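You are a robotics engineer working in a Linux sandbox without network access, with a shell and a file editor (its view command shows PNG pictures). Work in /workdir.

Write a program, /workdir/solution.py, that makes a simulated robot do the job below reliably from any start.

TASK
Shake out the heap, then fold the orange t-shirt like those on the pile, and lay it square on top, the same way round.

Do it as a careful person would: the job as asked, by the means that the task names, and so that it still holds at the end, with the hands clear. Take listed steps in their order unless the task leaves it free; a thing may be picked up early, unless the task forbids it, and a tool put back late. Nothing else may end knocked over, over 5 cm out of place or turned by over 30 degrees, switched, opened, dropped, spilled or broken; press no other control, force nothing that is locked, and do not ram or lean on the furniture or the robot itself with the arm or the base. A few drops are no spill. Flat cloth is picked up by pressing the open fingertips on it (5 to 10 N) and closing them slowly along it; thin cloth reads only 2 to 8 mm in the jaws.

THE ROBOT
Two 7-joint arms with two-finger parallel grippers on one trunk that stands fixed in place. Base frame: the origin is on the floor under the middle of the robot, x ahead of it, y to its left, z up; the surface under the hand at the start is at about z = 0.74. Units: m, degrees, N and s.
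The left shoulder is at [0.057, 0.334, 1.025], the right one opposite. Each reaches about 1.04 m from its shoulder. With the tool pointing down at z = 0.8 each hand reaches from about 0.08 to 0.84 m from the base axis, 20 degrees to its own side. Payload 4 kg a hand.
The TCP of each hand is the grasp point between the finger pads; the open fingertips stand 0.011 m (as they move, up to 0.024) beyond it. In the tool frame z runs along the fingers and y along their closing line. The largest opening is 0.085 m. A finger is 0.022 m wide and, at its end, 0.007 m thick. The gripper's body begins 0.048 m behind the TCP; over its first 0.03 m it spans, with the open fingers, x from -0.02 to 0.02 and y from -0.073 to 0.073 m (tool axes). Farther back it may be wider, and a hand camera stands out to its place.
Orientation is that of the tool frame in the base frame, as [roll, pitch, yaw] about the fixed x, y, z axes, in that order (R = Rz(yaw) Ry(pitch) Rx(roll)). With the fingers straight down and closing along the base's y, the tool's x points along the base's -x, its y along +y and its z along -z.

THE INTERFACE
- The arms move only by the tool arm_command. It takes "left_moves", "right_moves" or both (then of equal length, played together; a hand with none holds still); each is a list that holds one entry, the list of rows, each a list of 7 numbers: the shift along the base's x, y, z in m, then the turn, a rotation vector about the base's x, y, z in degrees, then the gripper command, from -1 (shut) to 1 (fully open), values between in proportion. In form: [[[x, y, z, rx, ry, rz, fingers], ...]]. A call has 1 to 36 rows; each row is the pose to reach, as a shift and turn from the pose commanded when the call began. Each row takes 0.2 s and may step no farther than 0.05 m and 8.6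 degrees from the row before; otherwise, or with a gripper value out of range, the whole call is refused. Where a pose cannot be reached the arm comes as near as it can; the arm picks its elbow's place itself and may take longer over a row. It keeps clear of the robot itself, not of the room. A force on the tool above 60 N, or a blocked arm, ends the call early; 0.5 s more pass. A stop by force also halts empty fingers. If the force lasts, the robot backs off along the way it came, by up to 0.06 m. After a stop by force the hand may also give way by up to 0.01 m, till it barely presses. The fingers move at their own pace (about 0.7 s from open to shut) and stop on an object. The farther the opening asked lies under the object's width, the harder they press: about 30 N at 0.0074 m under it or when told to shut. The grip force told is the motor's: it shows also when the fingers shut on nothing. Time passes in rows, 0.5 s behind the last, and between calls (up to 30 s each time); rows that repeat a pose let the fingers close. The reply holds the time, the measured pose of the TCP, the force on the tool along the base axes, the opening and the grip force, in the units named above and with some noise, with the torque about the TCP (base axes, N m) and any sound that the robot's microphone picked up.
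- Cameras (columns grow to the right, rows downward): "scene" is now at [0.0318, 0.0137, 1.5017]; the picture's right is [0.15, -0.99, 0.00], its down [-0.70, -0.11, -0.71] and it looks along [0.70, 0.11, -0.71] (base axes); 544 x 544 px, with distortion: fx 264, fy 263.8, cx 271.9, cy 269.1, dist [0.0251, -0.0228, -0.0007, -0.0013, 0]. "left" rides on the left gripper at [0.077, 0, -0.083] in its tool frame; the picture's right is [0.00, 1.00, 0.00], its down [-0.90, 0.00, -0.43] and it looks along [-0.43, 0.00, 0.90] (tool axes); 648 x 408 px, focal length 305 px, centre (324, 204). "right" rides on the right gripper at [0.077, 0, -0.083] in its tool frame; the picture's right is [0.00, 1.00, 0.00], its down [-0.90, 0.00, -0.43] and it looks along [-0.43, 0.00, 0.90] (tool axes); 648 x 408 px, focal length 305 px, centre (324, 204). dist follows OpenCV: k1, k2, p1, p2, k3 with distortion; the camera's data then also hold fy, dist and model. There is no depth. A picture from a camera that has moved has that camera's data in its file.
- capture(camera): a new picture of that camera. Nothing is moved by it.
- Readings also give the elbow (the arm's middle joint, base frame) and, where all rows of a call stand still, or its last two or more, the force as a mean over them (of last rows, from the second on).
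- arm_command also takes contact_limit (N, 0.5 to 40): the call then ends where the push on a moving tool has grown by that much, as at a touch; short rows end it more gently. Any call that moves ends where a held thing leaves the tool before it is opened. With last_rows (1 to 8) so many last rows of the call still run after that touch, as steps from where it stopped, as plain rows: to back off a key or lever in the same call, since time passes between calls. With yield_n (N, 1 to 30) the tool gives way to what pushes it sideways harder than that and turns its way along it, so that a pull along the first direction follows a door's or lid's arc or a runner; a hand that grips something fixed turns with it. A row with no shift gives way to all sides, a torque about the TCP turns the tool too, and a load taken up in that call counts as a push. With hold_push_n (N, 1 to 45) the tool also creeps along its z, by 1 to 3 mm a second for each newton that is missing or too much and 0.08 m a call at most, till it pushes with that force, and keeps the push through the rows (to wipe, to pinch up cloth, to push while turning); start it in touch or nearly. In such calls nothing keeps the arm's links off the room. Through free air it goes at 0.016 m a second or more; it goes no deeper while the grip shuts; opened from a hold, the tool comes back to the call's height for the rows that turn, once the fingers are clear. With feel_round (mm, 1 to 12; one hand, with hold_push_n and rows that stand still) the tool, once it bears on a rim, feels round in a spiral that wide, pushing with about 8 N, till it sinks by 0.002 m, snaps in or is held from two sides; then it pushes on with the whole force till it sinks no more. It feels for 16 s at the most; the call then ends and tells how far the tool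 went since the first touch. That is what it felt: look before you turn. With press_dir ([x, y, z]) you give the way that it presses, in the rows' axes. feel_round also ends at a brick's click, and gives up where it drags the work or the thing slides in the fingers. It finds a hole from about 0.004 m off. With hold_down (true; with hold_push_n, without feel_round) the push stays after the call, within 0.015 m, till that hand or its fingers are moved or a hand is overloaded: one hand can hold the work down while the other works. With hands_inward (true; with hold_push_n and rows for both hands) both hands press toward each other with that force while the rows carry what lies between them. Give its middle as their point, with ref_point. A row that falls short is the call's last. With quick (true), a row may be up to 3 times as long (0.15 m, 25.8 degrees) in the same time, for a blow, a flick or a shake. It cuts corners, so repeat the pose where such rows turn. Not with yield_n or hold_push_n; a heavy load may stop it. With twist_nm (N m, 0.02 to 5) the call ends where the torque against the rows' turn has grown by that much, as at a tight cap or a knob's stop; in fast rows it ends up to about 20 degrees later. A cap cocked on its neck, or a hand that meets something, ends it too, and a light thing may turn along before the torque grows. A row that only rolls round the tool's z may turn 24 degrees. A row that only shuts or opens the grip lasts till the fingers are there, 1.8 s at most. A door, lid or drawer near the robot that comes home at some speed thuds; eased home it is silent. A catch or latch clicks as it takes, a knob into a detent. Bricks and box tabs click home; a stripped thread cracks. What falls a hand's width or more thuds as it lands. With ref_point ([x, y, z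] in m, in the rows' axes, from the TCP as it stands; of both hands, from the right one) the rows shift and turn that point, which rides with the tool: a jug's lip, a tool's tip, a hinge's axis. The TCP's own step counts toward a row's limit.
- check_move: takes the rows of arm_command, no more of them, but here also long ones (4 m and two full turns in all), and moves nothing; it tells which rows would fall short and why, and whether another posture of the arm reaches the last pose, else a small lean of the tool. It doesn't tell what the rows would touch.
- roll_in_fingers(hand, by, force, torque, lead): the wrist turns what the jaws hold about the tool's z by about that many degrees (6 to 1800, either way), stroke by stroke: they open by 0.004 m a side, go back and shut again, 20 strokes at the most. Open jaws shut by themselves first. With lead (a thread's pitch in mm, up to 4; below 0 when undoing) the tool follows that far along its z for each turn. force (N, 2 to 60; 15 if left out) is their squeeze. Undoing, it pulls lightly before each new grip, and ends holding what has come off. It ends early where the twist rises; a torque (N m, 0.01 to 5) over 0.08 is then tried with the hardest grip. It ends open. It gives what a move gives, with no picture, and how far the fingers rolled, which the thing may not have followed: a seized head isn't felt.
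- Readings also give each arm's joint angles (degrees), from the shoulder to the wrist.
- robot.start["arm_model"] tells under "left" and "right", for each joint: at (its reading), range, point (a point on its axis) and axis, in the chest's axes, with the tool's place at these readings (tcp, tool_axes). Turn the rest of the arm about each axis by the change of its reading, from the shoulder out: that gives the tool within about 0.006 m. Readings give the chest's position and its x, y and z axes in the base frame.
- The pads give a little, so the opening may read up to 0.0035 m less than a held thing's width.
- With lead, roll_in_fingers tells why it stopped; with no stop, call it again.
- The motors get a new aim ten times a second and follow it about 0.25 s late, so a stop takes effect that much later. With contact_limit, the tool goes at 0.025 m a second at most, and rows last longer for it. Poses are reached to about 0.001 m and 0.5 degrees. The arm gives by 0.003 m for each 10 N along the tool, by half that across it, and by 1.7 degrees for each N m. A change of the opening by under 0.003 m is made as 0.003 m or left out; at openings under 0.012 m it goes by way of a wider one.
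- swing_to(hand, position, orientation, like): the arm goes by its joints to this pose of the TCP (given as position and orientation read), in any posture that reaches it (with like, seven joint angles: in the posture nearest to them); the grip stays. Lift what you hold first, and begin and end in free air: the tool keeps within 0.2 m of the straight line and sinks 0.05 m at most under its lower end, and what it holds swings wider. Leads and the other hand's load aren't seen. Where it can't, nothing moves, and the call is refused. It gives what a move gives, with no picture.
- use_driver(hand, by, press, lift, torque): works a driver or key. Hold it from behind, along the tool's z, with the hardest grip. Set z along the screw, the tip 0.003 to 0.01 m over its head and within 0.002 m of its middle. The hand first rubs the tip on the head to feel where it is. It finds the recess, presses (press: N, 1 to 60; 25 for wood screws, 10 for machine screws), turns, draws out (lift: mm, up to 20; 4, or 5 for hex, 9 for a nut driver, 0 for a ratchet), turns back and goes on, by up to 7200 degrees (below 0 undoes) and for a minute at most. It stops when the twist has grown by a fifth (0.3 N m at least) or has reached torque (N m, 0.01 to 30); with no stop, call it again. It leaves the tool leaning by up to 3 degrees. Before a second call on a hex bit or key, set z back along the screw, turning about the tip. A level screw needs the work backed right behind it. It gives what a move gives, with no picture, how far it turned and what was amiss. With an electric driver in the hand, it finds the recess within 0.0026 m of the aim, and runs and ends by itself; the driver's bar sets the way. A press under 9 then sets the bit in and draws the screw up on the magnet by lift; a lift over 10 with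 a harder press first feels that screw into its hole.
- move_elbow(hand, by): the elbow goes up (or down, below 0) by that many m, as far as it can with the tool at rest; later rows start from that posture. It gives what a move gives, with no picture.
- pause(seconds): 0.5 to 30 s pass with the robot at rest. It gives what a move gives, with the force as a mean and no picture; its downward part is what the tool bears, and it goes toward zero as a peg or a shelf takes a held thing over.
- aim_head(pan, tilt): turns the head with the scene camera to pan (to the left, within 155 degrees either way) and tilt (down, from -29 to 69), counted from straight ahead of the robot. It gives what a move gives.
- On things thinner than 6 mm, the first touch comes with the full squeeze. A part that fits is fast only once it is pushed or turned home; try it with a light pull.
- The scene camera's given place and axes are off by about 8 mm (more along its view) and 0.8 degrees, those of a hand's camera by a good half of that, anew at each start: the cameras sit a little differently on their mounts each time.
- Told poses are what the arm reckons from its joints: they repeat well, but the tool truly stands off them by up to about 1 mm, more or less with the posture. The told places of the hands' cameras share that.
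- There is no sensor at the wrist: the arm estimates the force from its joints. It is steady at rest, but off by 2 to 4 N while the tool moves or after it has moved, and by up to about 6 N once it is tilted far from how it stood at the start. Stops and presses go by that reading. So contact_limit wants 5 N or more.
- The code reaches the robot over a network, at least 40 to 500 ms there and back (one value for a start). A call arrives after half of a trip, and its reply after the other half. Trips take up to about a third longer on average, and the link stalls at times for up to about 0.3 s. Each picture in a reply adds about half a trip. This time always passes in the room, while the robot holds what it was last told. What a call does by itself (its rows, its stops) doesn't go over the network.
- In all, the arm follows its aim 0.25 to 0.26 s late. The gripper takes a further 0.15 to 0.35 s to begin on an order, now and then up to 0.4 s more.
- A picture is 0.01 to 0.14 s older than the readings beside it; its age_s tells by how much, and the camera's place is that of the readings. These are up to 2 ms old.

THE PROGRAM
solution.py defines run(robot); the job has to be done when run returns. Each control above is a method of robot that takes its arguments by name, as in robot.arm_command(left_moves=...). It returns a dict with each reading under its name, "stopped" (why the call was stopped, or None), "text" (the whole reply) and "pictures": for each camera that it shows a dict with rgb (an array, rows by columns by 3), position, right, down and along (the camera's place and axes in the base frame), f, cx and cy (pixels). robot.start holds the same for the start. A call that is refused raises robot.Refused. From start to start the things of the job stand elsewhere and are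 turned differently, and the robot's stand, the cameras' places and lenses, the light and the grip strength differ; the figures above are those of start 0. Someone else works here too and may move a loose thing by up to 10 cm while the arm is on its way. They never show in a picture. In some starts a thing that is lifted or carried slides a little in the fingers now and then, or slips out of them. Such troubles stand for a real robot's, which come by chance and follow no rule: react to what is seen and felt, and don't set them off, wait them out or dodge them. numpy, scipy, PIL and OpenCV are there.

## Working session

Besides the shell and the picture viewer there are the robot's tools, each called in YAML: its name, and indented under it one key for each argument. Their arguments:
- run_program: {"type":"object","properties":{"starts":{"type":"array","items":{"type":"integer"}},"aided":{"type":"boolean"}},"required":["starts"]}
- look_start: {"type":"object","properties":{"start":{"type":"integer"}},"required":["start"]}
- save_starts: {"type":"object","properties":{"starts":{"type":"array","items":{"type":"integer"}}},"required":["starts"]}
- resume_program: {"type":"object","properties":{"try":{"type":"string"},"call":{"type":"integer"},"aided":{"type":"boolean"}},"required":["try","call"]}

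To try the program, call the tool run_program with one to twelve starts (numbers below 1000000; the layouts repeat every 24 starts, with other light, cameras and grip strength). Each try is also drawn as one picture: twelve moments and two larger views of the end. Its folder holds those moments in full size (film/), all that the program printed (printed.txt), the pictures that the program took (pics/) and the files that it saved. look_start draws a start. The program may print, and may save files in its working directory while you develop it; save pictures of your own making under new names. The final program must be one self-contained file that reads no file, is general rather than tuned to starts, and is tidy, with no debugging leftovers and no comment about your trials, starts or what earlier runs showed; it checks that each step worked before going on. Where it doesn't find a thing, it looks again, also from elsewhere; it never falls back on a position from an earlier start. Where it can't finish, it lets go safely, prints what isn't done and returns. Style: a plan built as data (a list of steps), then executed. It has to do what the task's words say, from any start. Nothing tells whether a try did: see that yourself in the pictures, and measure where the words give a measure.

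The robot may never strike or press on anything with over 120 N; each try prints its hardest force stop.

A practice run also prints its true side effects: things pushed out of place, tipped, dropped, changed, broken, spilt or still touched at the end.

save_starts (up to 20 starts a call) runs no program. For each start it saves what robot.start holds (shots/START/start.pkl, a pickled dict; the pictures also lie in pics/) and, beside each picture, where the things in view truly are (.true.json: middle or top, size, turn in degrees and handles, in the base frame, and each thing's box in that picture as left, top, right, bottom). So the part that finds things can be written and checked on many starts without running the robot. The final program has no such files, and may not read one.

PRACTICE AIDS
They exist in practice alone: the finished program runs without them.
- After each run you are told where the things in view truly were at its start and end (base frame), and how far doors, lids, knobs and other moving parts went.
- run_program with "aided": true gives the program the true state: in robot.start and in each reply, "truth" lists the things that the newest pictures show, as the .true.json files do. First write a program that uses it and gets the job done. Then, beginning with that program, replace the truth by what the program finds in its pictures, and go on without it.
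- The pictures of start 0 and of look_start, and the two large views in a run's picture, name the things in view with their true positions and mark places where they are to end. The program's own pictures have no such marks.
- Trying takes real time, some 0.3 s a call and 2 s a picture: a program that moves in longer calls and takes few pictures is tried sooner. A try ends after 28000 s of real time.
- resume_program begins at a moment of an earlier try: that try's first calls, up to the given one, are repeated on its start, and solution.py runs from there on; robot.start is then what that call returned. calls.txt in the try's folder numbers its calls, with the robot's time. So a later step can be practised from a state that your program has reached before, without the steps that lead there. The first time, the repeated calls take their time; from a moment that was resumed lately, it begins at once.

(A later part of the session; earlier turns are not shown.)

View /workdir/view/a.png

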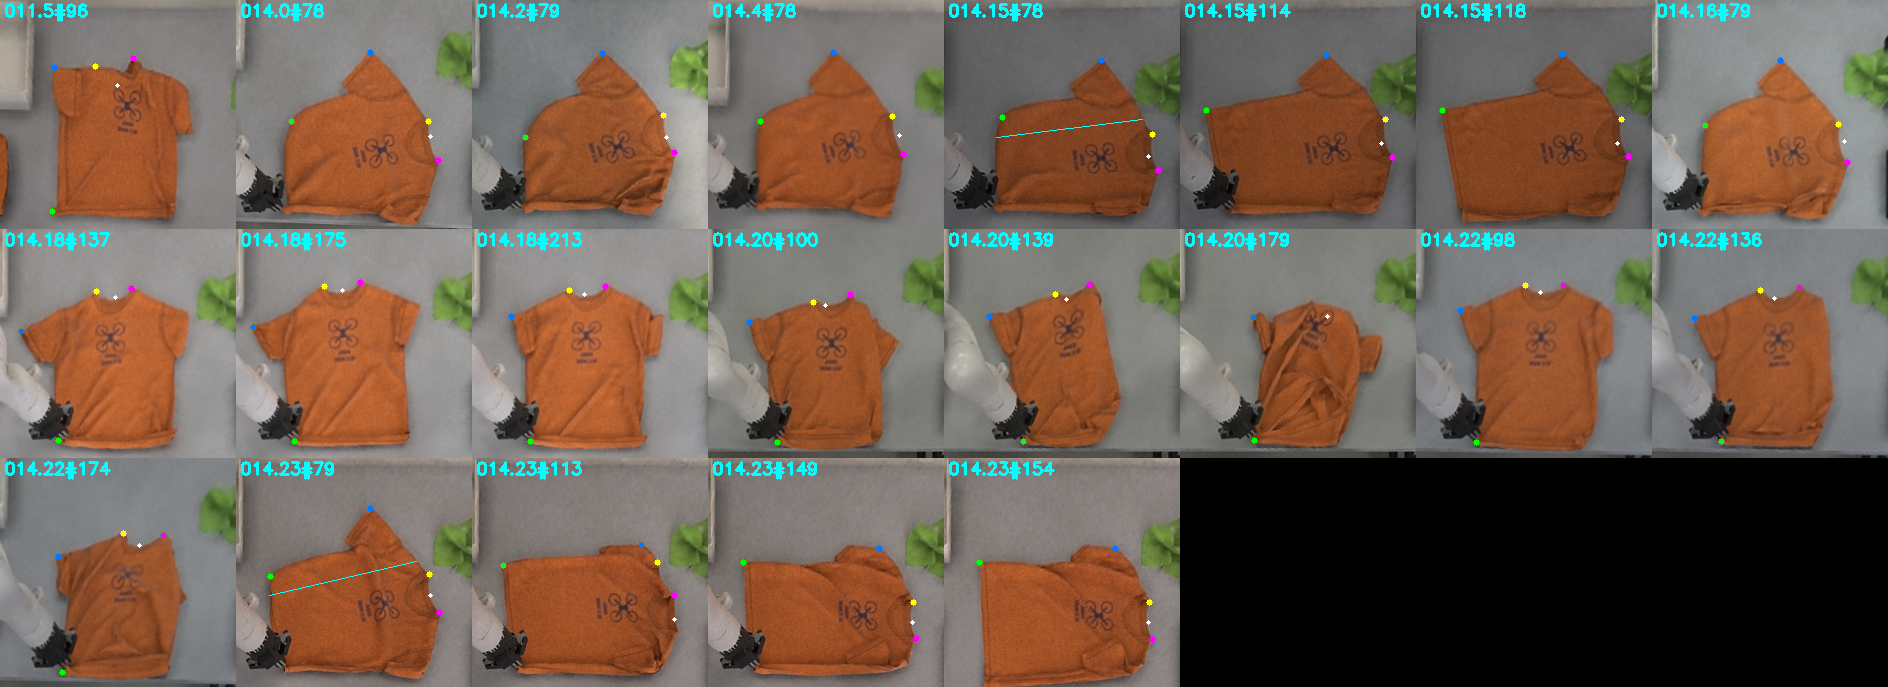

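```bash
cd /workdir; ls; ls src; wc -l src/*.py; cat src/a_motion.py
```

```text
exp
kin.py
layouts.pkl
ld.py
mock.py
mrun.py
pics
runs
shots
solution.py
src
start0
tl.py
view
vw.py
a_motion.py
b_vision.py
c_find.py
d_pattern.py
dev.py
e_job.py
f_steps.py
mk.sh
old
res.sh
t1.py
t2.py
t3.py
t9.py
x1.py
  222 src/a_motion.py
  108 src/b_vision.py
  188 src/c_find.py
   76 src/d_pattern.py
   37 src/dev.py
  163 src/e_job.py
  217 src/f_steps.py
   14 src/t1.py
   10 src/t2.py
    5 src/t3.py
    3 src/t9.py
   41 src/x1.py
 1084 total
"""Shake out the heap, fold the orange t-shirt and lay it on the pile."""
import cv2
import numpy as np
from scipy.optimize import least_squares
from scipy.spatial.distance import cdist
from scipy.spatial.transform import Rotation
from scipy.stats import theilslopes

TABLE = 0.74
PILE_HEIGHT = 0.041
HANDS = ("left", "right")
SIDE = {"left": 1, "right": -1}
OTHER = {"left": "right", "right": "left"}
SHOULDER = {h: np.array([0.057, 0.334 * SIDE[h], 1.025]) for h in HANDS}
WRIST_BACK, WRIST_NEAREST, WRIST_FARTHEST = 0.31, 0.27, 0.705
CAMERA_MOUNT = np.array([0.077, 0.0, -0.083])
CLEAR_VIEW = np.array([-0.23, 0.0, 0.973])
WIDE, SHUT = 0.085, 0.0
HOME = {h: np.array([0.5, 0.45 * SIDE[h], 1.03]) for h in HANDS}
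HOME_JOINTS = np.array([-52, 34, -63, 82, 30, 82, -11])

HALF_PATTERN = np.array([[0.0, 0.18], [0.28, 0.18], [0.258, 0.235], [0.345, 0.285], [0.405, 0.18], [0.445, 0.06], [0.427, 0.03]])
PATTERN = np.vstack([HALF_PATTERN, HALF_PATTERN[::-1] * [1, -1]]) - [0.22, 0]
PRINT = np.array([0.08, 0.0])
FOLDED_WIDTH, FOLDED_LENGTH = 0.212, 0.244
TOWARD_ROBOT = np.array([-1.0, 0.0])


class Setback(Exception):
    """A step did not give what the next one needs."""


# ---------------------------------------------------------------- geometry

def unit(v):
    return np.asarray(v, float) / max(np.linalg.norm(v), 1e-9)


def heading(v):
    return float(np.degrees(np.arctan2(v[1], v[0])))


def direction(degrees):
    return np.array([np.cos(np.radians(degrees)), np.sin(np.radians(degrees))])


def across(v):
    """The plane vector v, turned a quarter to the left."""
    return np.array([-v[1], v[0]])


def above(xy, height):
    return np.array([xy[0], xy[1], TABLE + height])


def nearest_turn(angle, wanted, period=180.0):
    return wanted + (angle - wanted + period / 2) % period - period / 2


def tilt(lean):
    return Rotation.from_rotvec([lean[1], -lean[0], 0], degrees=True).as_matrix()


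def tool(yaw, lean=(0.0, 0.0)):
    """Fingers down with the hand camera on the side `yaw`; the tips then lean out by `lean` (x, y degrees)."""
    return tilt(lean) @ Rotation.from_euler("z", yaw, degrees=True).as_matrix() @ np.diag([1.0, -1.0, -1.0])


def in_reach(hand, point, axes, margin=0.0):
    """Whether the wrist is within the arm's range and not bent too far."""
    arm = point - WRIST_BACK * axes[:, 2] - SHOULDER[hand]
    length, bend = np.linalg.norm(arm), np.degrees(np.arccos(unit(arm) @ axes[:, 2]))
    return WRIST_NEAREST - margin < length < WRIST_FARTHEST + margin and bend < 120 + 115 * (WRIST_FARTHEST + margin - length)


def outwards(hand, point):
    """The way to lean the fingers so that the wrist comes into the arm's range."""
    offset = point[:2] - SHOULDER[hand][:2]
    return unit(offset) * (1 if np.linalg.norm(offset) > 0.38 or point[2] > TABLE + 0.25 else -1)


def reachable(hand, point, axes, opening):
    """The pose, leaning about its fingertips as much more as the arm needs to get there."""
    tips = point + fingertip(opening) * axes[:, 2]
    for more in range(91):
        leaning = tilt(more * outwards(hand, tips)) @ axes
        point = tips - fingertip(opening) * leaning[:, 2]
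        if in_reach(hand, point, leaning):
            break
    return point, leaning, opening


def grip_pose(tips, yaw, lean=(0.0, 0.0)):
    """The hand with its shut fingertips at a point."""
    axes = tool(yaw, lean)
    return tips - fingertip(SHUT) * axes[:, 2], axes


def view_pose(hand, target, distance, yaw=0.0, lean=13.0):
    """The open hand placed so that its camera sees the target clear of the fingers."""
    for more in range(0, 61, 2):
        axes = tool(yaw, lean * direction(yaw) + more * outwards(hand, target))
        point = target - axes @ (distance * CLEAR_VIEW + CAMERA_MOUNT)
        if in_reach(hand, point, axes):
            break
    return point, axes, WIDE


def pinch_pose(hand, xy, closing, opening, yaw_near=0.0, height=0.0, lean_near=0.0):
    """Both fingertips pressed down about xy, closing along `closing` or as nearly so as the arm can reach."""
    wanted = nearest_turn(heading(closing) + 90, yaw_near)
    choices = sorted(((turn, lean) for turn in range(-90, 91, 5) for lean in range(-24, 37, 2)),
                     key=lambda c: 2 * abs(c[0]) + abs(c[1] - lean_near))
    for turn, lean in choices:
        way = direction(wanted + turn)
        axes = tool(wanted + turn, lean * way)
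        tips = above(xy + way * np.clip(lean, -15, 15) * 0.0004, height + 0.011 * np.sin(np.radians(abs(lean))))
        point = tips - fingertip(opening) * axes[:, 2]
        if in_reach(hand, point, axes):
            return point, axes, opening
    raise Setback("the cloth lies out of reach")


def fingertip(opening):
    """How far the fingertips stand beyond the TCP."""
    return 0.011 + 0.0135 * (1 - (opening / WIDE) ** 2)


# ------------------------------------------------------------------ motion

class Arms:
    """Moves the hands through absolute poses: (position, axes, opening), None to keep."""

    def __init__(self, robot):
        self.robot = robot
        self.state = robot.start
        self.aim = {}
        self.opening = {h: self.gap(h) if self.gap(h) > 0.012 else SHUT for h in HANDS}
        self.resync()

    def position(self, hand):
        return np.array(self.state[hand + "_position"])

    def axes(self, hand):
        return Rotation.from_euler("xyz", self.state[hand + "_orientation"], degrees=True).as_matrix()

    def tips(self, hand):
        return self.position(hand) + fingertip(self.opening[hand]) * self.axes(hand)[:, 2]

    def yaw(self, hand):
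        """The yaw that `tool` would be given for the hand as it stands."""
        axes = self.aim[hand][1]
        return heading(Rotation.align_vectors([[0, 0, -1]], [axes[:, 2]])[0].apply(axes[:, 0]))

    def force(self, hand):
        return np.array(self.state[hand + "_force"])

    def gap(self, hand):
        return self.state[hand + "_finger_gap"]

    def holds(self, hand):
        return self.opening[hand] == SHUT and self.gap(hand) > 0.0006

    def resync(self, hands=HANDS):
        for hand in hands:
            self.aim[hand] = (self.position(hand), self.axes(hand))

    def wait(self, seconds):
        self.state = self.robot.pause(seconds=seconds)

    def unwind(self, hand):
        """Swing an empty hand home, if its arm has drifted toward the limits of its joints."""
        if np.abs(self.state[hand + "_joint angles"] - HOME_JOINTS).max() > 45:
            self.state = self.robot.swing_to(hand=hand, position=HOME[hand].tolist(), orientation=[180, 0, 0],
                                             like=HOME_JOINTS.tolist())
            self.resync([hand])

    def move(self, *keys, step=0.045, hold=0, **options):
        """Pass through the keys, each {hand: pose} and maybe its own "step". Tells why it stopped."""
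        hands = [h for h in HANDS if any(h in key for key in keys)]
        tracks = {h: [(*self.aim[h], self.opening[h])] for h in hands}
        for key in keys:
            legs, rows = {}, 1
            for hand in hands:
                start = tracks[hand][-1]
                given = (*key.get(hand, ()), None, None, None)
                end = [old if new is None else new for old, new in zip(start, given)]
                if not in_reach(hand, *end[:2], margin=0.004):
                    end = reachable(hand, *end)
                turn = Rotation.from_matrix(end[1] @ start[1].T).as_rotvec()
                need = max(np.linalg.norm(end[0] - start[0]) / key.get("step", step),
                           np.degrees(np.linalg.norm(turn)) / 8.0)
                rows = max(rows, int(np.ceil(need - 1e-6)))
                legs[hand] = start, end, turn
            for hand, (start, end, turn) in legs.items():
                for part in np.arange(1, rows + 1) / rows:
                    tracks[hand].append((start[0] + part * (end[0] - start[0]),
                                         Rotation.from_rotvec(part * turn).as_matrix() @ start[1], end[2]))
        tracks = {h: track[1:] + track[-1:] * hold for h, track in tracks.items()}
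        for first in range(0, len(tracks[hands[0]]), 36):
            stopped = self._play({h: track[first:first + 36] for h, track in tracks.items()}, options)
            if stopped:
                return stopped
        return None

    def _play(self, tracks, options):
        moves = {}
        for hand, track in tracks.items():
            origin, axes = self.aim[hand]
            moves[hand + "_moves"] = [[
                [*(p - origin).tolist(), *Rotation.from_matrix(r @ axes.T).as_rotvec(degrees=True).tolist(),
                 float(np.clip(2 * opening / WIDE - 1, -1, 1))] for p, r, opening in track]]
        self.state = self.robot.arm_command(**moves, **options)
        stopped = self.state["stopped"]
        for hand, track in tracks.items():
            self.aim[hand], self.opening[hand] = track[-1][:2], track[-1][2]
            lag = np.linalg.norm(self.position(hand) - self.aim[hand][0]) - 0.001 * np.linalg.norm(self.force(hand))
            if lag > 0.02 and not stopped:
                stopped = f"the {hand} hand fell short"
            if stopped or lag > 0.004:
                self.resync([hand])
        return stopped
```

```bash
cd /workdir; cat src/b_vision.py; cat src/c_find.py
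```

```text
# ----------------------------------------------------------------- cameras

def project(picture, points):
    offset = np.asarray(points, float) - picture["position"]
    depth = np.maximum(offset @ picture["along"], 1e-3)
    x, y = offset @ picture["right"] / depth, offset @ picture["down"] / depth
    if picture.get("dist") is not None:
        k1, k2, p1, p2, k3 = picture["dist"]
        r2 = np.minimum(x * x + y * y, 2.5)
        radial = 1 + r2 * (k1 + r2 * (k2 + r2 * k3))
        x, y = (x * radial + 2 * p1 * x * y + p2 * (r2 + 2 * x * x),
                y * radial + p1 * (r2 + 2 * y * y) + 2 * p2 * x * y)
    return np.stack([picture["cx"] + picture["f"] * x,
                     picture["cy"] + picture.get("fy", picture["f"]) * y], axis=-1)


def camera_axes(picture):
    return np.array([picture["right"], picture["down"], picture["along"]], float).T


def remounted(picture, mount):
    """The picture with its camera shifted and turned by `mount`, given in the camera's axes."""
    axes = camera_axes(picture)
    right, down, along = (axes @ Rotation.from_rotvec(mount[3:]).as_matrix()).T
    return dict(picture, position=picture["position"] + axes @ mount[:3], right=right, down=down, along=along)


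def unobstructed(picture):
    """The part of a picture that the robot's own fingers and arms leave free."""
    rows, columns = picture["rgb"].shape[:2]
    free = np.full((rows, columns), 255, np.uint8)
    if picture["camera"] in HANDS:
        finger = np.array([[0, 360], [75, 330], [165, 232], [242, 232], [242, 320], [200, 408], [0, 408]])
        for outline in (finger, finger * [-1, 1] + [columns, 0]):
            cv2.fillPoly(free, [outline], 0)
    for joint in picture.get("arm_points", ()):
        depth = (joint - picture["position"]) @ picture["along"]
        if depth > 0.08:
            cv2.circle(free, np.int32(project(picture, joint)).tolist(), int(0.05 * picture["f"] / depth), 0, -1)
    return free


class Sheet:
    """A picture redrawn on a plane, with the first axis along the rows and the second along the columns."""

    def __init__(self, picture, origin, first, second, size, cell=0.002):
        self.origin, self.cell = np.asarray(origin, float), cell
        self.basis = np.array([first, second], float)
        grid = np.mgrid[:int(size[0] / cell), :int(size[1] / cell)].transpose(1, 2, 0)
        self.places = self.origin + cell * grid @ self.basis
        pixels = project(picture, self.places).astype(np.float32)
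        self.rgb = cv2.remap(picture["rgb"], pixels, None, cv2.INTER_CUBIC)
        self.seen = cv2.remap(unobstructed(picture), pixels, None, cv2.INTER_NEAREST) > 0

    def place(self, pixels):
        """Base-frame places of (column, row) pixels."""
        return self.origin + self.cell * np.asarray(pixels, float)[..., ::-1] @ self.basis


def top_view(picture, height=0.004, cell=0.002):
    return Sheet(picture, [1.05, 0.7, TABLE + height], [-1, 0, 0], [0, -1, 0], (0.95, 1.5), cell)


def features(picture):
    """Features of the table top, as sight lines in the camera's axes, and their descriptors."""
    sheet = top_view(picture, 0.03, 0.0015)
    grey = cv2.cvtColor(sheet.rgb, cv2.COLOR_RGB2GRAY)
    grey = cv2.convertScaleAbs(grey, alpha=128 / max(grey[sheet.seen].mean(), 1))
    points, codes = cv2.SIFT_create(1200, contrastThreshold=0.012).detectAndCompute(
        cv2.GaussianBlur(grey, (0, 0), 0.8), cv2.erode(sheet.seen.astype(np.uint8), np.ones((15, 15))))
    places = sheet.place(np.array([p.pt for p in points]).reshape(-1, 2) - 0.25)
    rays = (places - picture["position"]) @ camera_axes(picture)
    return rays / np.linalg.norm(rays, axis=1, keepdims=True), codes, places


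def fit_mounts(pictures):
    """How the cameras truly sit on their mounts: the sight lines to matched features have to meet."""
    names = sorted({p["camera"] for p in pictures})
    found = [features(p) for p in pictures]
    pairs = []
    for i, (rays_i, codes_i, places_i) in enumerate(found):
        for j, (rays_j, codes_j, places_j) in enumerate(found[:i]):
            apart = np.linalg.norm(np.subtract(pictures[i]["position"], pictures[j]["position"]))
            if apart > 0.06 and min(len(rays_i), len(rays_j)) >= 2:
                near = (cdist(places_i, places_j) < 0.06).astype(np.uint8)
                matches = cv2.BFMatcher().knnMatch(codes_i, codes_j, k=2, mask=near)
                kept = [m[0] for m in matches if len(m) == 2 and m[0].distance < min(0.65 * m[1].distance, 260)]
                pairs.append((i, j, rays_i[[m.queryIdx for m in kept]], rays_j[[m.trainIdx for m in kept]]))

    def misses(values):
        cameras = [remounted(p, values.reshape(-1, 6)[names.index(p["camera"])]) for p in pictures]
        out = [np.zeros(0)]
        for i, j, rays_i, rays_j in pairs:
            a, b = rays_i @ camera_axes(cameras[i]).T, rays_j @ camera_axes(cameras[j]).T
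            base = unit(cameras[j]["position"] - cameras[i]["position"])
            na, nb = np.cross(base, a), np.cross(base, b)
            out.append(np.sum(na * b, axis=1) / np.sqrt(np.sum(na * na + nb * nb, axis=1)) * pictures[i]["f"])
        return np.concatenate(out)

    spread = np.concatenate([np.repeat([0.005, 0.008], 3) * (1 if n in HANDS else 1.7) for n in names])
    values = np.zeros(len(spread))
    for limit in (16.0, 3.0, 1.2):
        good = np.abs(misses(values)) < limit
        values = least_squares(lambda v: np.concatenate([misses(v)[good], 0.4 * v / spread]), values,
                               x_scale=spread, loss="soft_l1", f_scale=0.5).x
    return dict(zip(names, values.reshape(-1, 6))), int(good.sum())


# ------------------------------------------------------------------ finding

def orangeness(sheet):
    red, green, blue = cv2.split(cv2.GaussianBlur(sheet.rgb.astype(np.float32), (0, 0), 0.7))
    return (2 * red - green - blue) / (red + green + blue + 10)


class Patch:
    """One connected piece of orange cloth on a sheet."""

    def __init__(self, sheet, contour):
        self.sheet = sheet
        self.mask = cv2.drawContours(np.zeros(sheet.seen.shape, np.uint8), [contour], 0, 1, -1) > 0
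        self.outline = sheet.place(contour[:, 0])[:, :2]
        self.points = sheet.places[self.mask][:, :2]
        self.centre = self.points.mean(axis=0)
        self.area = len(self.points) * sheet.cell ** 2

    def print_points(self):
        """Where the dark print shows on the cloth."""
        tone, green = orangeness(self.sheet), self.sheet.rgb[..., 1]
        bare = ~self.mask | ~self.sheet.seen | ((tone < 0.2) & (green > np.median(green[self.mask])))
        inner = cv2.distanceTransform(np.uint8(~bare), cv2.DIST_L2, 3) * self.sheet.cell > 0.012
        return self.sheet.places[inner & (tone < 0.7 * np.median(tone[self.mask]))][:, :2]

    def shows_print(self):
        return len(self.print_points()) * self.sheet.cell ** 2 > 0.0002

    def edge(self, through, outward):
        """Where the line through a place leaves the cloth."""
        offsets = self.outline - through
        on_line = np.abs(offsets @ across(outward)) < 0.004
        if not on_line.any():
            raise Setback("the cloth does not lie as it should")
        reach = offsets[on_line] @ outward
        return through + outward * reach[reach > reach.max() - 0.006].mean()

    def outermost(self, way):
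        return self.outline[np.argmax(self.outline @ way)]

    def profile(self, origin, outward, offsets):
        """How far out the outline reaches at each of the offsets to the left of a line (nan: nowhere)."""
        reach, left = ((self.outline - origin) @ np.array([outward, across(outward)]).T).T
        return np.array([reach[on].max() if on.any() else np.nan for on in np.abs(left - offsets[:, None]) < 0.002])

    def side_line(self, origin, outward, offsets):
        """The straight line that a stretch of the outline follows: a point, its outward normal and the misfit."""
        reach = self.profile(origin, outward, offsets)
        if np.isnan(reach).any():
            raise Setback("the cloth does not lie as it should")
        slope, level = theilslopes(reach, offsets, method="joint")[:2]
        return origin + level * outward, unit(outward - slope * across(outward)), np.abs(reach - level - slope * offsets).mean()

    def neck(self, origin, up):
        """The left and right end of the collar's scoop in the outline beyond a place, if it shows."""
        offsets = np.arange(-0.11, 0.111, 0.002)
        reach = self.profile(origin, up, offsets)
        scoops = [(np.nan_to_num(np.mean(np.linspace(reach[a], reach[b], b - a + 1) - reach[a:b + 1]), nan=-1), a, b)
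                  for a in range(len(offsets)) for b in range(a + 44, min(a + 68, len(offsets)))]
        depth, a, b = max(scoops)
        return [origin + reach[i] * up + offsets[i] * across(up) for i in (b, a)] if depth > 0.004 else None

    def tip(self, near, outward, within):
        """The outline's outermost point near a place, and the way that the cloth points there."""
        close = self.outline[np.linalg.norm(self.outline - near, axis=1) < within]
        if not len(close):
            raise Setback("the cloth's tip is not where it was seen")
        reach = close @ outward
        tip = close[reach > reach.max() - 0.002].mean(axis=0)
        behind = self.points[np.linalg.norm(self.points - tip, axis=1) < 0.035]
        return tip, unit(tip - behind.mean(axis=0)) if len(behind) else outward


def patches(sheet, without=None, least=0.004, sever=0.004):
    """The orange pieces on a sheet, largest first; bridges thinner than `sever` are cut."""
    mask = (orangeness(sheet) > 0.3) & sheet.seen
    if without is not None:
        mask &= without.outside(sheet.places[..., :2]) > 0.012
    disc = cv2.getStructuringElement(cv2.MORPH_ELLIPSE, (int(sever / sheet.cell) | 1,) * 2)
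    contours, _ = cv2.findContours(cv2.morphologyEx(np.uint8(mask), cv2.MORPH_OPEN, disc),
                                   cv2.RETR_EXTERNAL, cv2.CHAIN_APPROX_NONE)
    contours = [c for c in contours if cv2.contourArea(c) * sheet.cell ** 2 > least]
    return [Patch(sheet, c) for c in sorted(contours, key=cv2.contourArea, reverse=True)]


class Layout:
    """How a shirt lies, by the best fit of its pattern: `up` runs from the hem to the collar, `left` across."""

    def __init__(self, shirt, expected):
        cell, middle = 0.005, 120
        inside = cv2.fillPoly(np.zeros((2 * middle + 1,) * 2, np.uint8), [np.int32(np.round(PATTERN / cell + middle))[:, ::-1]], 1)
        beyond, within = (np.minimum(cv2.distanceTransform(m, cv2.DIST_L2, 5) * cell, most)
                          for m, most in ((1 - inside, 0.06), (inside, 0.03)))
        outline, shifts = shirt.outline[::5], np.mgrid[-0.14:0.141:0.01, -0.14:0.141:0.01].reshape(2, -1).T
        trailed = outline[:, 0] > outline[:, 0].min() + 0.05
        self.shirt, self.chest = shirt, np.median(shirt.print_points(), axis=0) if shirt.shows_print() else None
        fits = []
        for angle in range(0, 360, 6):
            basis = np.array([direction(angle), direction(angle + 90)])
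            cells = np.int32(np.round(((outline - shirt.centre) @ basis.T + shifts[:, None]) / cell)) + middle
            rows, columns = np.clip(cells, 0, 2 * middle).transpose(2, 0, 1)
            misfit = np.mean(beyond[rows, columns] + trailed * within[rows, columns], axis=1)
            if self.chest is not None:
                misfit += 0.15 * np.minimum(np.linalg.norm((self.chest - shirt.centre) @ basis.T + shifts - PRINT, axis=1), 0.15)
            fits.append((misfit.min() - 0.0015 * (basis[0] @ expected > 0.7), basis, shifts[np.argmin(misfit)]))
        _, (self.up, self.left), shift = min(fits, key=lambda fit: fit[0])
        self.centre = shirt.centre - shift[0] * self.up - shift[1] * self.left

    def corner(self, up, left):
        """The outermost tip toward a direction in the shirt's axes, and the way that it points."""
        way = unit(up * self.up + left * self.left)
        return self.shirt.tip(self.shirt.outermost(way), way, 0.03)

    def fold_line(self):
        """The two ends of the left fold line, if the shirt lies on its back and is flat enough to show them."""
        if self.chest is None:
            return None
        seam, out, misfit = self.shirt.side_line(self.centre, self.left, np.linspace(0.0, 0.15, 16))
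        neck = self.shirt.neck(self.chest, self.up)
        log("   seam", misfit, "neck", neck and (neck[0] - neck[1]) @ self.left)
        if neck is None or misfit > 0.005:
            return None
        hem = self.shirt.edge(seam - 0.071 * out, across(out))
        top = self.shirt.edge(neck[0] + 0.046 * self.left, self.up)
        length, chest = np.linalg.norm(top - hem), (hem - self.chest) @ across(unit(top - hem))
        log("   length", length, "chest", chest)
        return (hem, top) if 0.39 < length < 0.46 and abs(chest - FOLDED_WIDTH / 2) < 0.022 else None


class Box:
    """A rectangle on the table; `up` runs along its length."""

    def __init__(self, centre, up, width, length):
        self.centre, self.up, self.left = np.asarray(centre, float), up, across(up)
        self.width, self.length = width, length

    def at(self, up, left):
        return self.centre + up * self.up + left * self.left

    def corners(self):
        return np.array([self.at(a * self.length / 2, b * self.width / 2) for a in (1, -1) for b in (1, -1)])

    def outside(self, points):
        """How far the points lie outside (below 0: inside)."""
        offset = points - self.centre
        return np.maximum(np.abs(offset @ self.up) - self.length / 2, np.abs(offset @ self.left) - self.width / 2)


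def fit_box(patch, up):
    """The rectangle that the outline follows, with its length about along `up`."""
    angle = nearest_turn(cv2.minAreaRect(np.float32(patch.outline))[2], heading(up), 90.0)
    sides = [np.ptp(np.percentile(patch.points @ direction(angle + a), [1, 99])) for a in (90, 0)]

    def box(v):
        return Box(v[:2], direction(np.degrees(v[2])), v[3], v[4])

    return box(least_squares(lambda v: box(v).outside(patch.outline), [*patch.centre, np.radians(angle), *sides],
                             loss="cauchy", f_scale=0.005).x)


def find_pile(picture, near=None):
    """The folded shirts: a full rectangle with the print on top. Its `up` points to the collar."""
    sheet = top_view(picture, PILE_HEIGHT - 0.008)
    for sever in (0.01, 0.08, 0.13):
        found = []
        for patch in patches(sheet, least=0.03, sever=sever):
            if patch.area < 0.07 and patch.shows_print() and (near is None or np.linalg.norm(patch.centre - near) < 0.15):
                marks = patch.print_points()
                middle = np.median(marks, axis=0)
                marks = marks[np.linalg.norm(marks - middle, axis=1) < 0.1]
                box = fit_box(patch, unit(patch.centre - marks.mean(axis=0)))
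                found.append((np.mean(np.abs(box.outside(patch.outline))), box))
        if found and min(f[0] for f in found) < 0.007:
            return min(found, key=lambda f: f[0])[1]
    return None


def find_front_edge(picture, pile):
    """The x of the table's front edge: the last long straight change of colour before the pile."""
    first = 0.19
    sheet = Sheet(picture, [first, pile.centre[1] - 0.6, TABLE], [1, 0, 0], [0, 1, 0],
                  (pile.corners()[:, 0].min() - first, 0.7))
    light = np.log(cv2.blur(sheet.rgb.astype(np.float32), (9, 1)) + 10)
    change = np.percentile(np.abs(light[4:] - light[:-4]).sum(axis=2), 60, axis=1)
    last = np.flatnonzero(change > 0.5 * change.max())[-1]
    return first + sheet.cell * (2 + max(last - 6, 0) + np.argmax(change[max(last - 6, 0):last + 1]))
```

```bash
cd /workdir; cat src/e_job.py
```

```text
# ----------------------------------------------------------------- handling

class Job:
    """What is known about the table, and the moves that all steps share."""

    def __init__(self, robot):
        self.robot, self.arms = robot, Arms(robot)
        self.mounts = {}
        self.pile = self.pile_edge = self.front = self.near = self.middle = None
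        self.span = self.hem_hand = self.hold = self.up = self.overlap = None

    def picture(self, camera):
        picture = dict(self.robot.capture(camera=camera)["pictures"][camera], camera=camera)
        if camera == "scene":
            picture["arm_points"] = []
            for hand in HANDS:
                tcp, back = self.arms.position(hand), -self.arms.axes(hand)[:, 2]
                joints = [tcp + 0.06 * back, tcp + WRIST_BACK * back, self.arms.state[hand + "_elbow"], SHOULDER[hand]]
                picture["arm_points"] += [p for a, b in zip(joints, joints[1:]) for p in np.linspace(a, b, 12)]
        return remounted(picture, self.mounts.get(camera, np.zeros(6)))

    def shirt(self, picture, height=0.004):
        """The shirt in a picture: the largest orange piece beside the pile."""
        found = [p for p in patches(top_view(picture, height), without=self.pile, least=0.002)
                 if abs(p.centre[1] - self.middle) < 0.5 and p.centre[0] > self.front - 0.05]
        if not found:
            raise Setback("the shirt is not in view")
        return found[0]

    def look(self, hand, xy, distance):
        """A picture from above with one hand's camera."""
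        self.go({hand: view_pose(hand, above(xy, 0), distance)}, hold=1)
        return self.picture(hand)

    def holding(self):
        return [hand for hand in HANDS if self.arms.holds(hand)]

    def go(self, *keys, **options):
        """Move, and see that the move ran through and that each hand still has what it had."""
        had = self.holding()
        stopped = self.arms.move(*keys, **options)
        if any(self.arms.opening[hand] == SHUT and not self.arms.holds(hand) for hand in had):
            raise Setback("the cloth slipped out of the fingers")
        if stopped and "contact_limit" not in options:
            raise Setback(stopped)
        return stopped

    def shifted(self, hands, shift, opening=None):
        return {hand: (self.arms.aim[hand][0] + shift, None, opening) for hand in hands}

    def park(self, hands=HANDS):
        """Take empty hands up and out of the head camera's view."""
        self.go({h: (np.maximum(self.arms.aim[h][0], [-1, -1, TABLE + 0.15]),) for h in hands},
                {h: (HOME[h], tool(0), WIDE) for h in hands})
        for hand in hands:
            self.arms.unwind(hand)

    def pinch(self, poses):
        """Press the open fingertips on the cloth and close them. Tells whether all hands got hold."""
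        def lifted(height, opening=None):
            return {h: (p + [0, 0, height], axes, gap if opening is None else opening)
                    for h, (p, axes, gap) in poses.items()}

        self.go(lifted(0.08), lifted(0.02), dict(lifted(0.0), step=0.008))
        note(self.arms, "down")
        self.go(lifted(0.002, SHUT))
        note(self.arms, "closed")
        return all(self.arms.holds(hand) for hand in poses)

    def take_tip(self, hand, guess, outward):
        """Look closely at a tip of the cloth and pinch it from both flanks."""
        for depth in (0.014, 0.022, 0.03):
            tip, way = self.shirt(self.look(hand, guess, 0.26), 0.006).tip(guess, outward, 0.06)
            log("tip", hand, guess, outward, tip, way)
            if self.pinch({hand: pinch_pose(hand, tip - depth * way, across(way), 0.04, 15 * SIDE[hand])}):
                return
            self.let_go([hand])
            guess = tip
        raise Setback("the fingers did not get hold of the cloth")

    def let_go(self, hands):
        """Open the hands where they are and lift them clear."""
        self.go(self.shifted(hands, [0, 0, 0.003], 0.05))
        self.go({h: (self.arms.aim[h][0] + [0, 0.03 * SIDE[h], 0.08],) for h in hands})

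    def set_down(self, way, rim=0.028):
        """Release an edge that was just laid down, and brush the rim that was in the jaws flat along `way`."""
        self.go(self.shifted(HANDS, [0, 0, 0], 0.024))
        self.go(self.shifted(HANDS, [*(rim + 0.008) * way, 0]), self.shifted(HANDS, [*(rim + 0.03) * way, 0.04]), step=0.015)

    def turn_over(self, ends, flaps, out, height, splay=0.0):
        """Carry the held edge in an arc over a fold line, which lies `flaps` from the `ends` toward `out`."""
        left = unit(ends["left"] - ends["right"])
        keys = [{} for _ in range(8)]
        for hand in HANDS:
            start, flap, yaw = self.arms.tips(hand)[:2], flaps[hand], self.arms.yaw(hand)
            fold = ends[hand] + flap * out
            first = np.arccos(np.clip((start - fold) @ out / flap, -1, 1))
            aside = (start - fold) @ across(out) * across(out)
            for key, part in zip(keys, np.linspace(0, 1, 9)[1:]):
                angle = first + part * (np.pi - first)
                place = fold + flap * np.cos(angle) * out + (1 - part) * aside
                key[hand] = grip_pose(above(place, part * height + 0.72 * flap * np.sin(angle)), yaw, -splay * SIDE[hand] * left)
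        self.go(*keys, step=0.03)

    def shake(self, hands):
        strokes = [self.shifted(hands, [0, 0, z]) for z in (-0.09, -0.09, 0, 0) * 2]
        self.go(*strokes, step=0.1, quick=True)

    def line(self, middle, height, turn=0.0, yaws=(25, -25), splay=0.0):
        """Both hands holding a line of cloth: side by side, or turned from there to the left."""
        left = direction(90 + turn)
        return {h: grip_pose(above(middle + SIDE[h] * self.span / 2 * left, height), yaw, -splay * SIDE[h] * left)
                for h, yaw in zip(HANDS, yaws)}

    def held_line(self):
        """The middle and the turn of the line between the hands; notes its length."""
        left, right = (self.arms.tips(hand)[:2] for hand in HANDS)
        self.span = float(np.linalg.norm(left - right))
        return (left + right) / 2, nearest_turn(heading(left - right) - 90, 0, 360)

    def lane(self, x):
        return np.array([x, self.middle])

    def carry(self, end, height, turn, yaws, splay=0.0):
        """Lift the line of cloth and take it to another place and turn."""
        start, turned = self.held_line()
        low = self.arms.tips("left")[2] - TABLE
        first = np.array([self.arms.yaw(hand) for hand in HANDS])
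        self.go(*[self.line(start + part * (end - start), low + rise * (height - low), turned + part * (turn - turned),
                            first + part * (yaws - first), splay)
                  for rise, part in ((0.15, 0.03), (0.35, 0.15), (0.55, 0.35), (0.75, 0.55), (0.9, 0.8), (1, 1))])

    def stretch(self, most):
        """Draw the hands apart until the cloth between them is taut."""
        line = direction(90 + self.held_line()[1])

        def pull():
            return (self.arms.force("right") - self.arms.force("left"))[:2] @ line / 2

        slack = pull()
        while self.span < most - 0.01 and pull() - slack < 2.5:
            more = np.array([*line, 0]) * (most - self.span) / 2
            self.go({h: (self.arms.aim[h][0] + SIDE[h] * more,) for h in HANDS}, step=0.01, contact_limit=5)
            self.held_line()
            note(self.arms, "stretch")
        self.span -= 0.008

    def spread(self):
        """Lift the shirt with both hands, shake it and pull it taut."""
        self.held_line()
        self.span = min(self.span - 0.02, 0.44)
        self.go({h: (np.maximum(self.arms.aim[h][0], [-1, -1, TABLE + 0.12]),) for h in HANDS},
                self.line(self.lane(self.near + 0.26), 0.6, splay=25))
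        self.shake(HANDS)
        self.stretch(0.48)

    def lay(self, drop, height, **line):
        """Lower the hanging shirt while drawing it over the table, until the hands are at its near edge."""
        self.go(self.line(self.lane(self.near + drop), drop + 0.06, **line), hold=2)
        self.go(*[self.line(self.lane(self.near + part * drop + 0.025), part * drop + 0.02, **line) for part in (0.8, 0.45, 0.08)],
                self.line(self.lane(self.near), height, **line), step=0.035)
```

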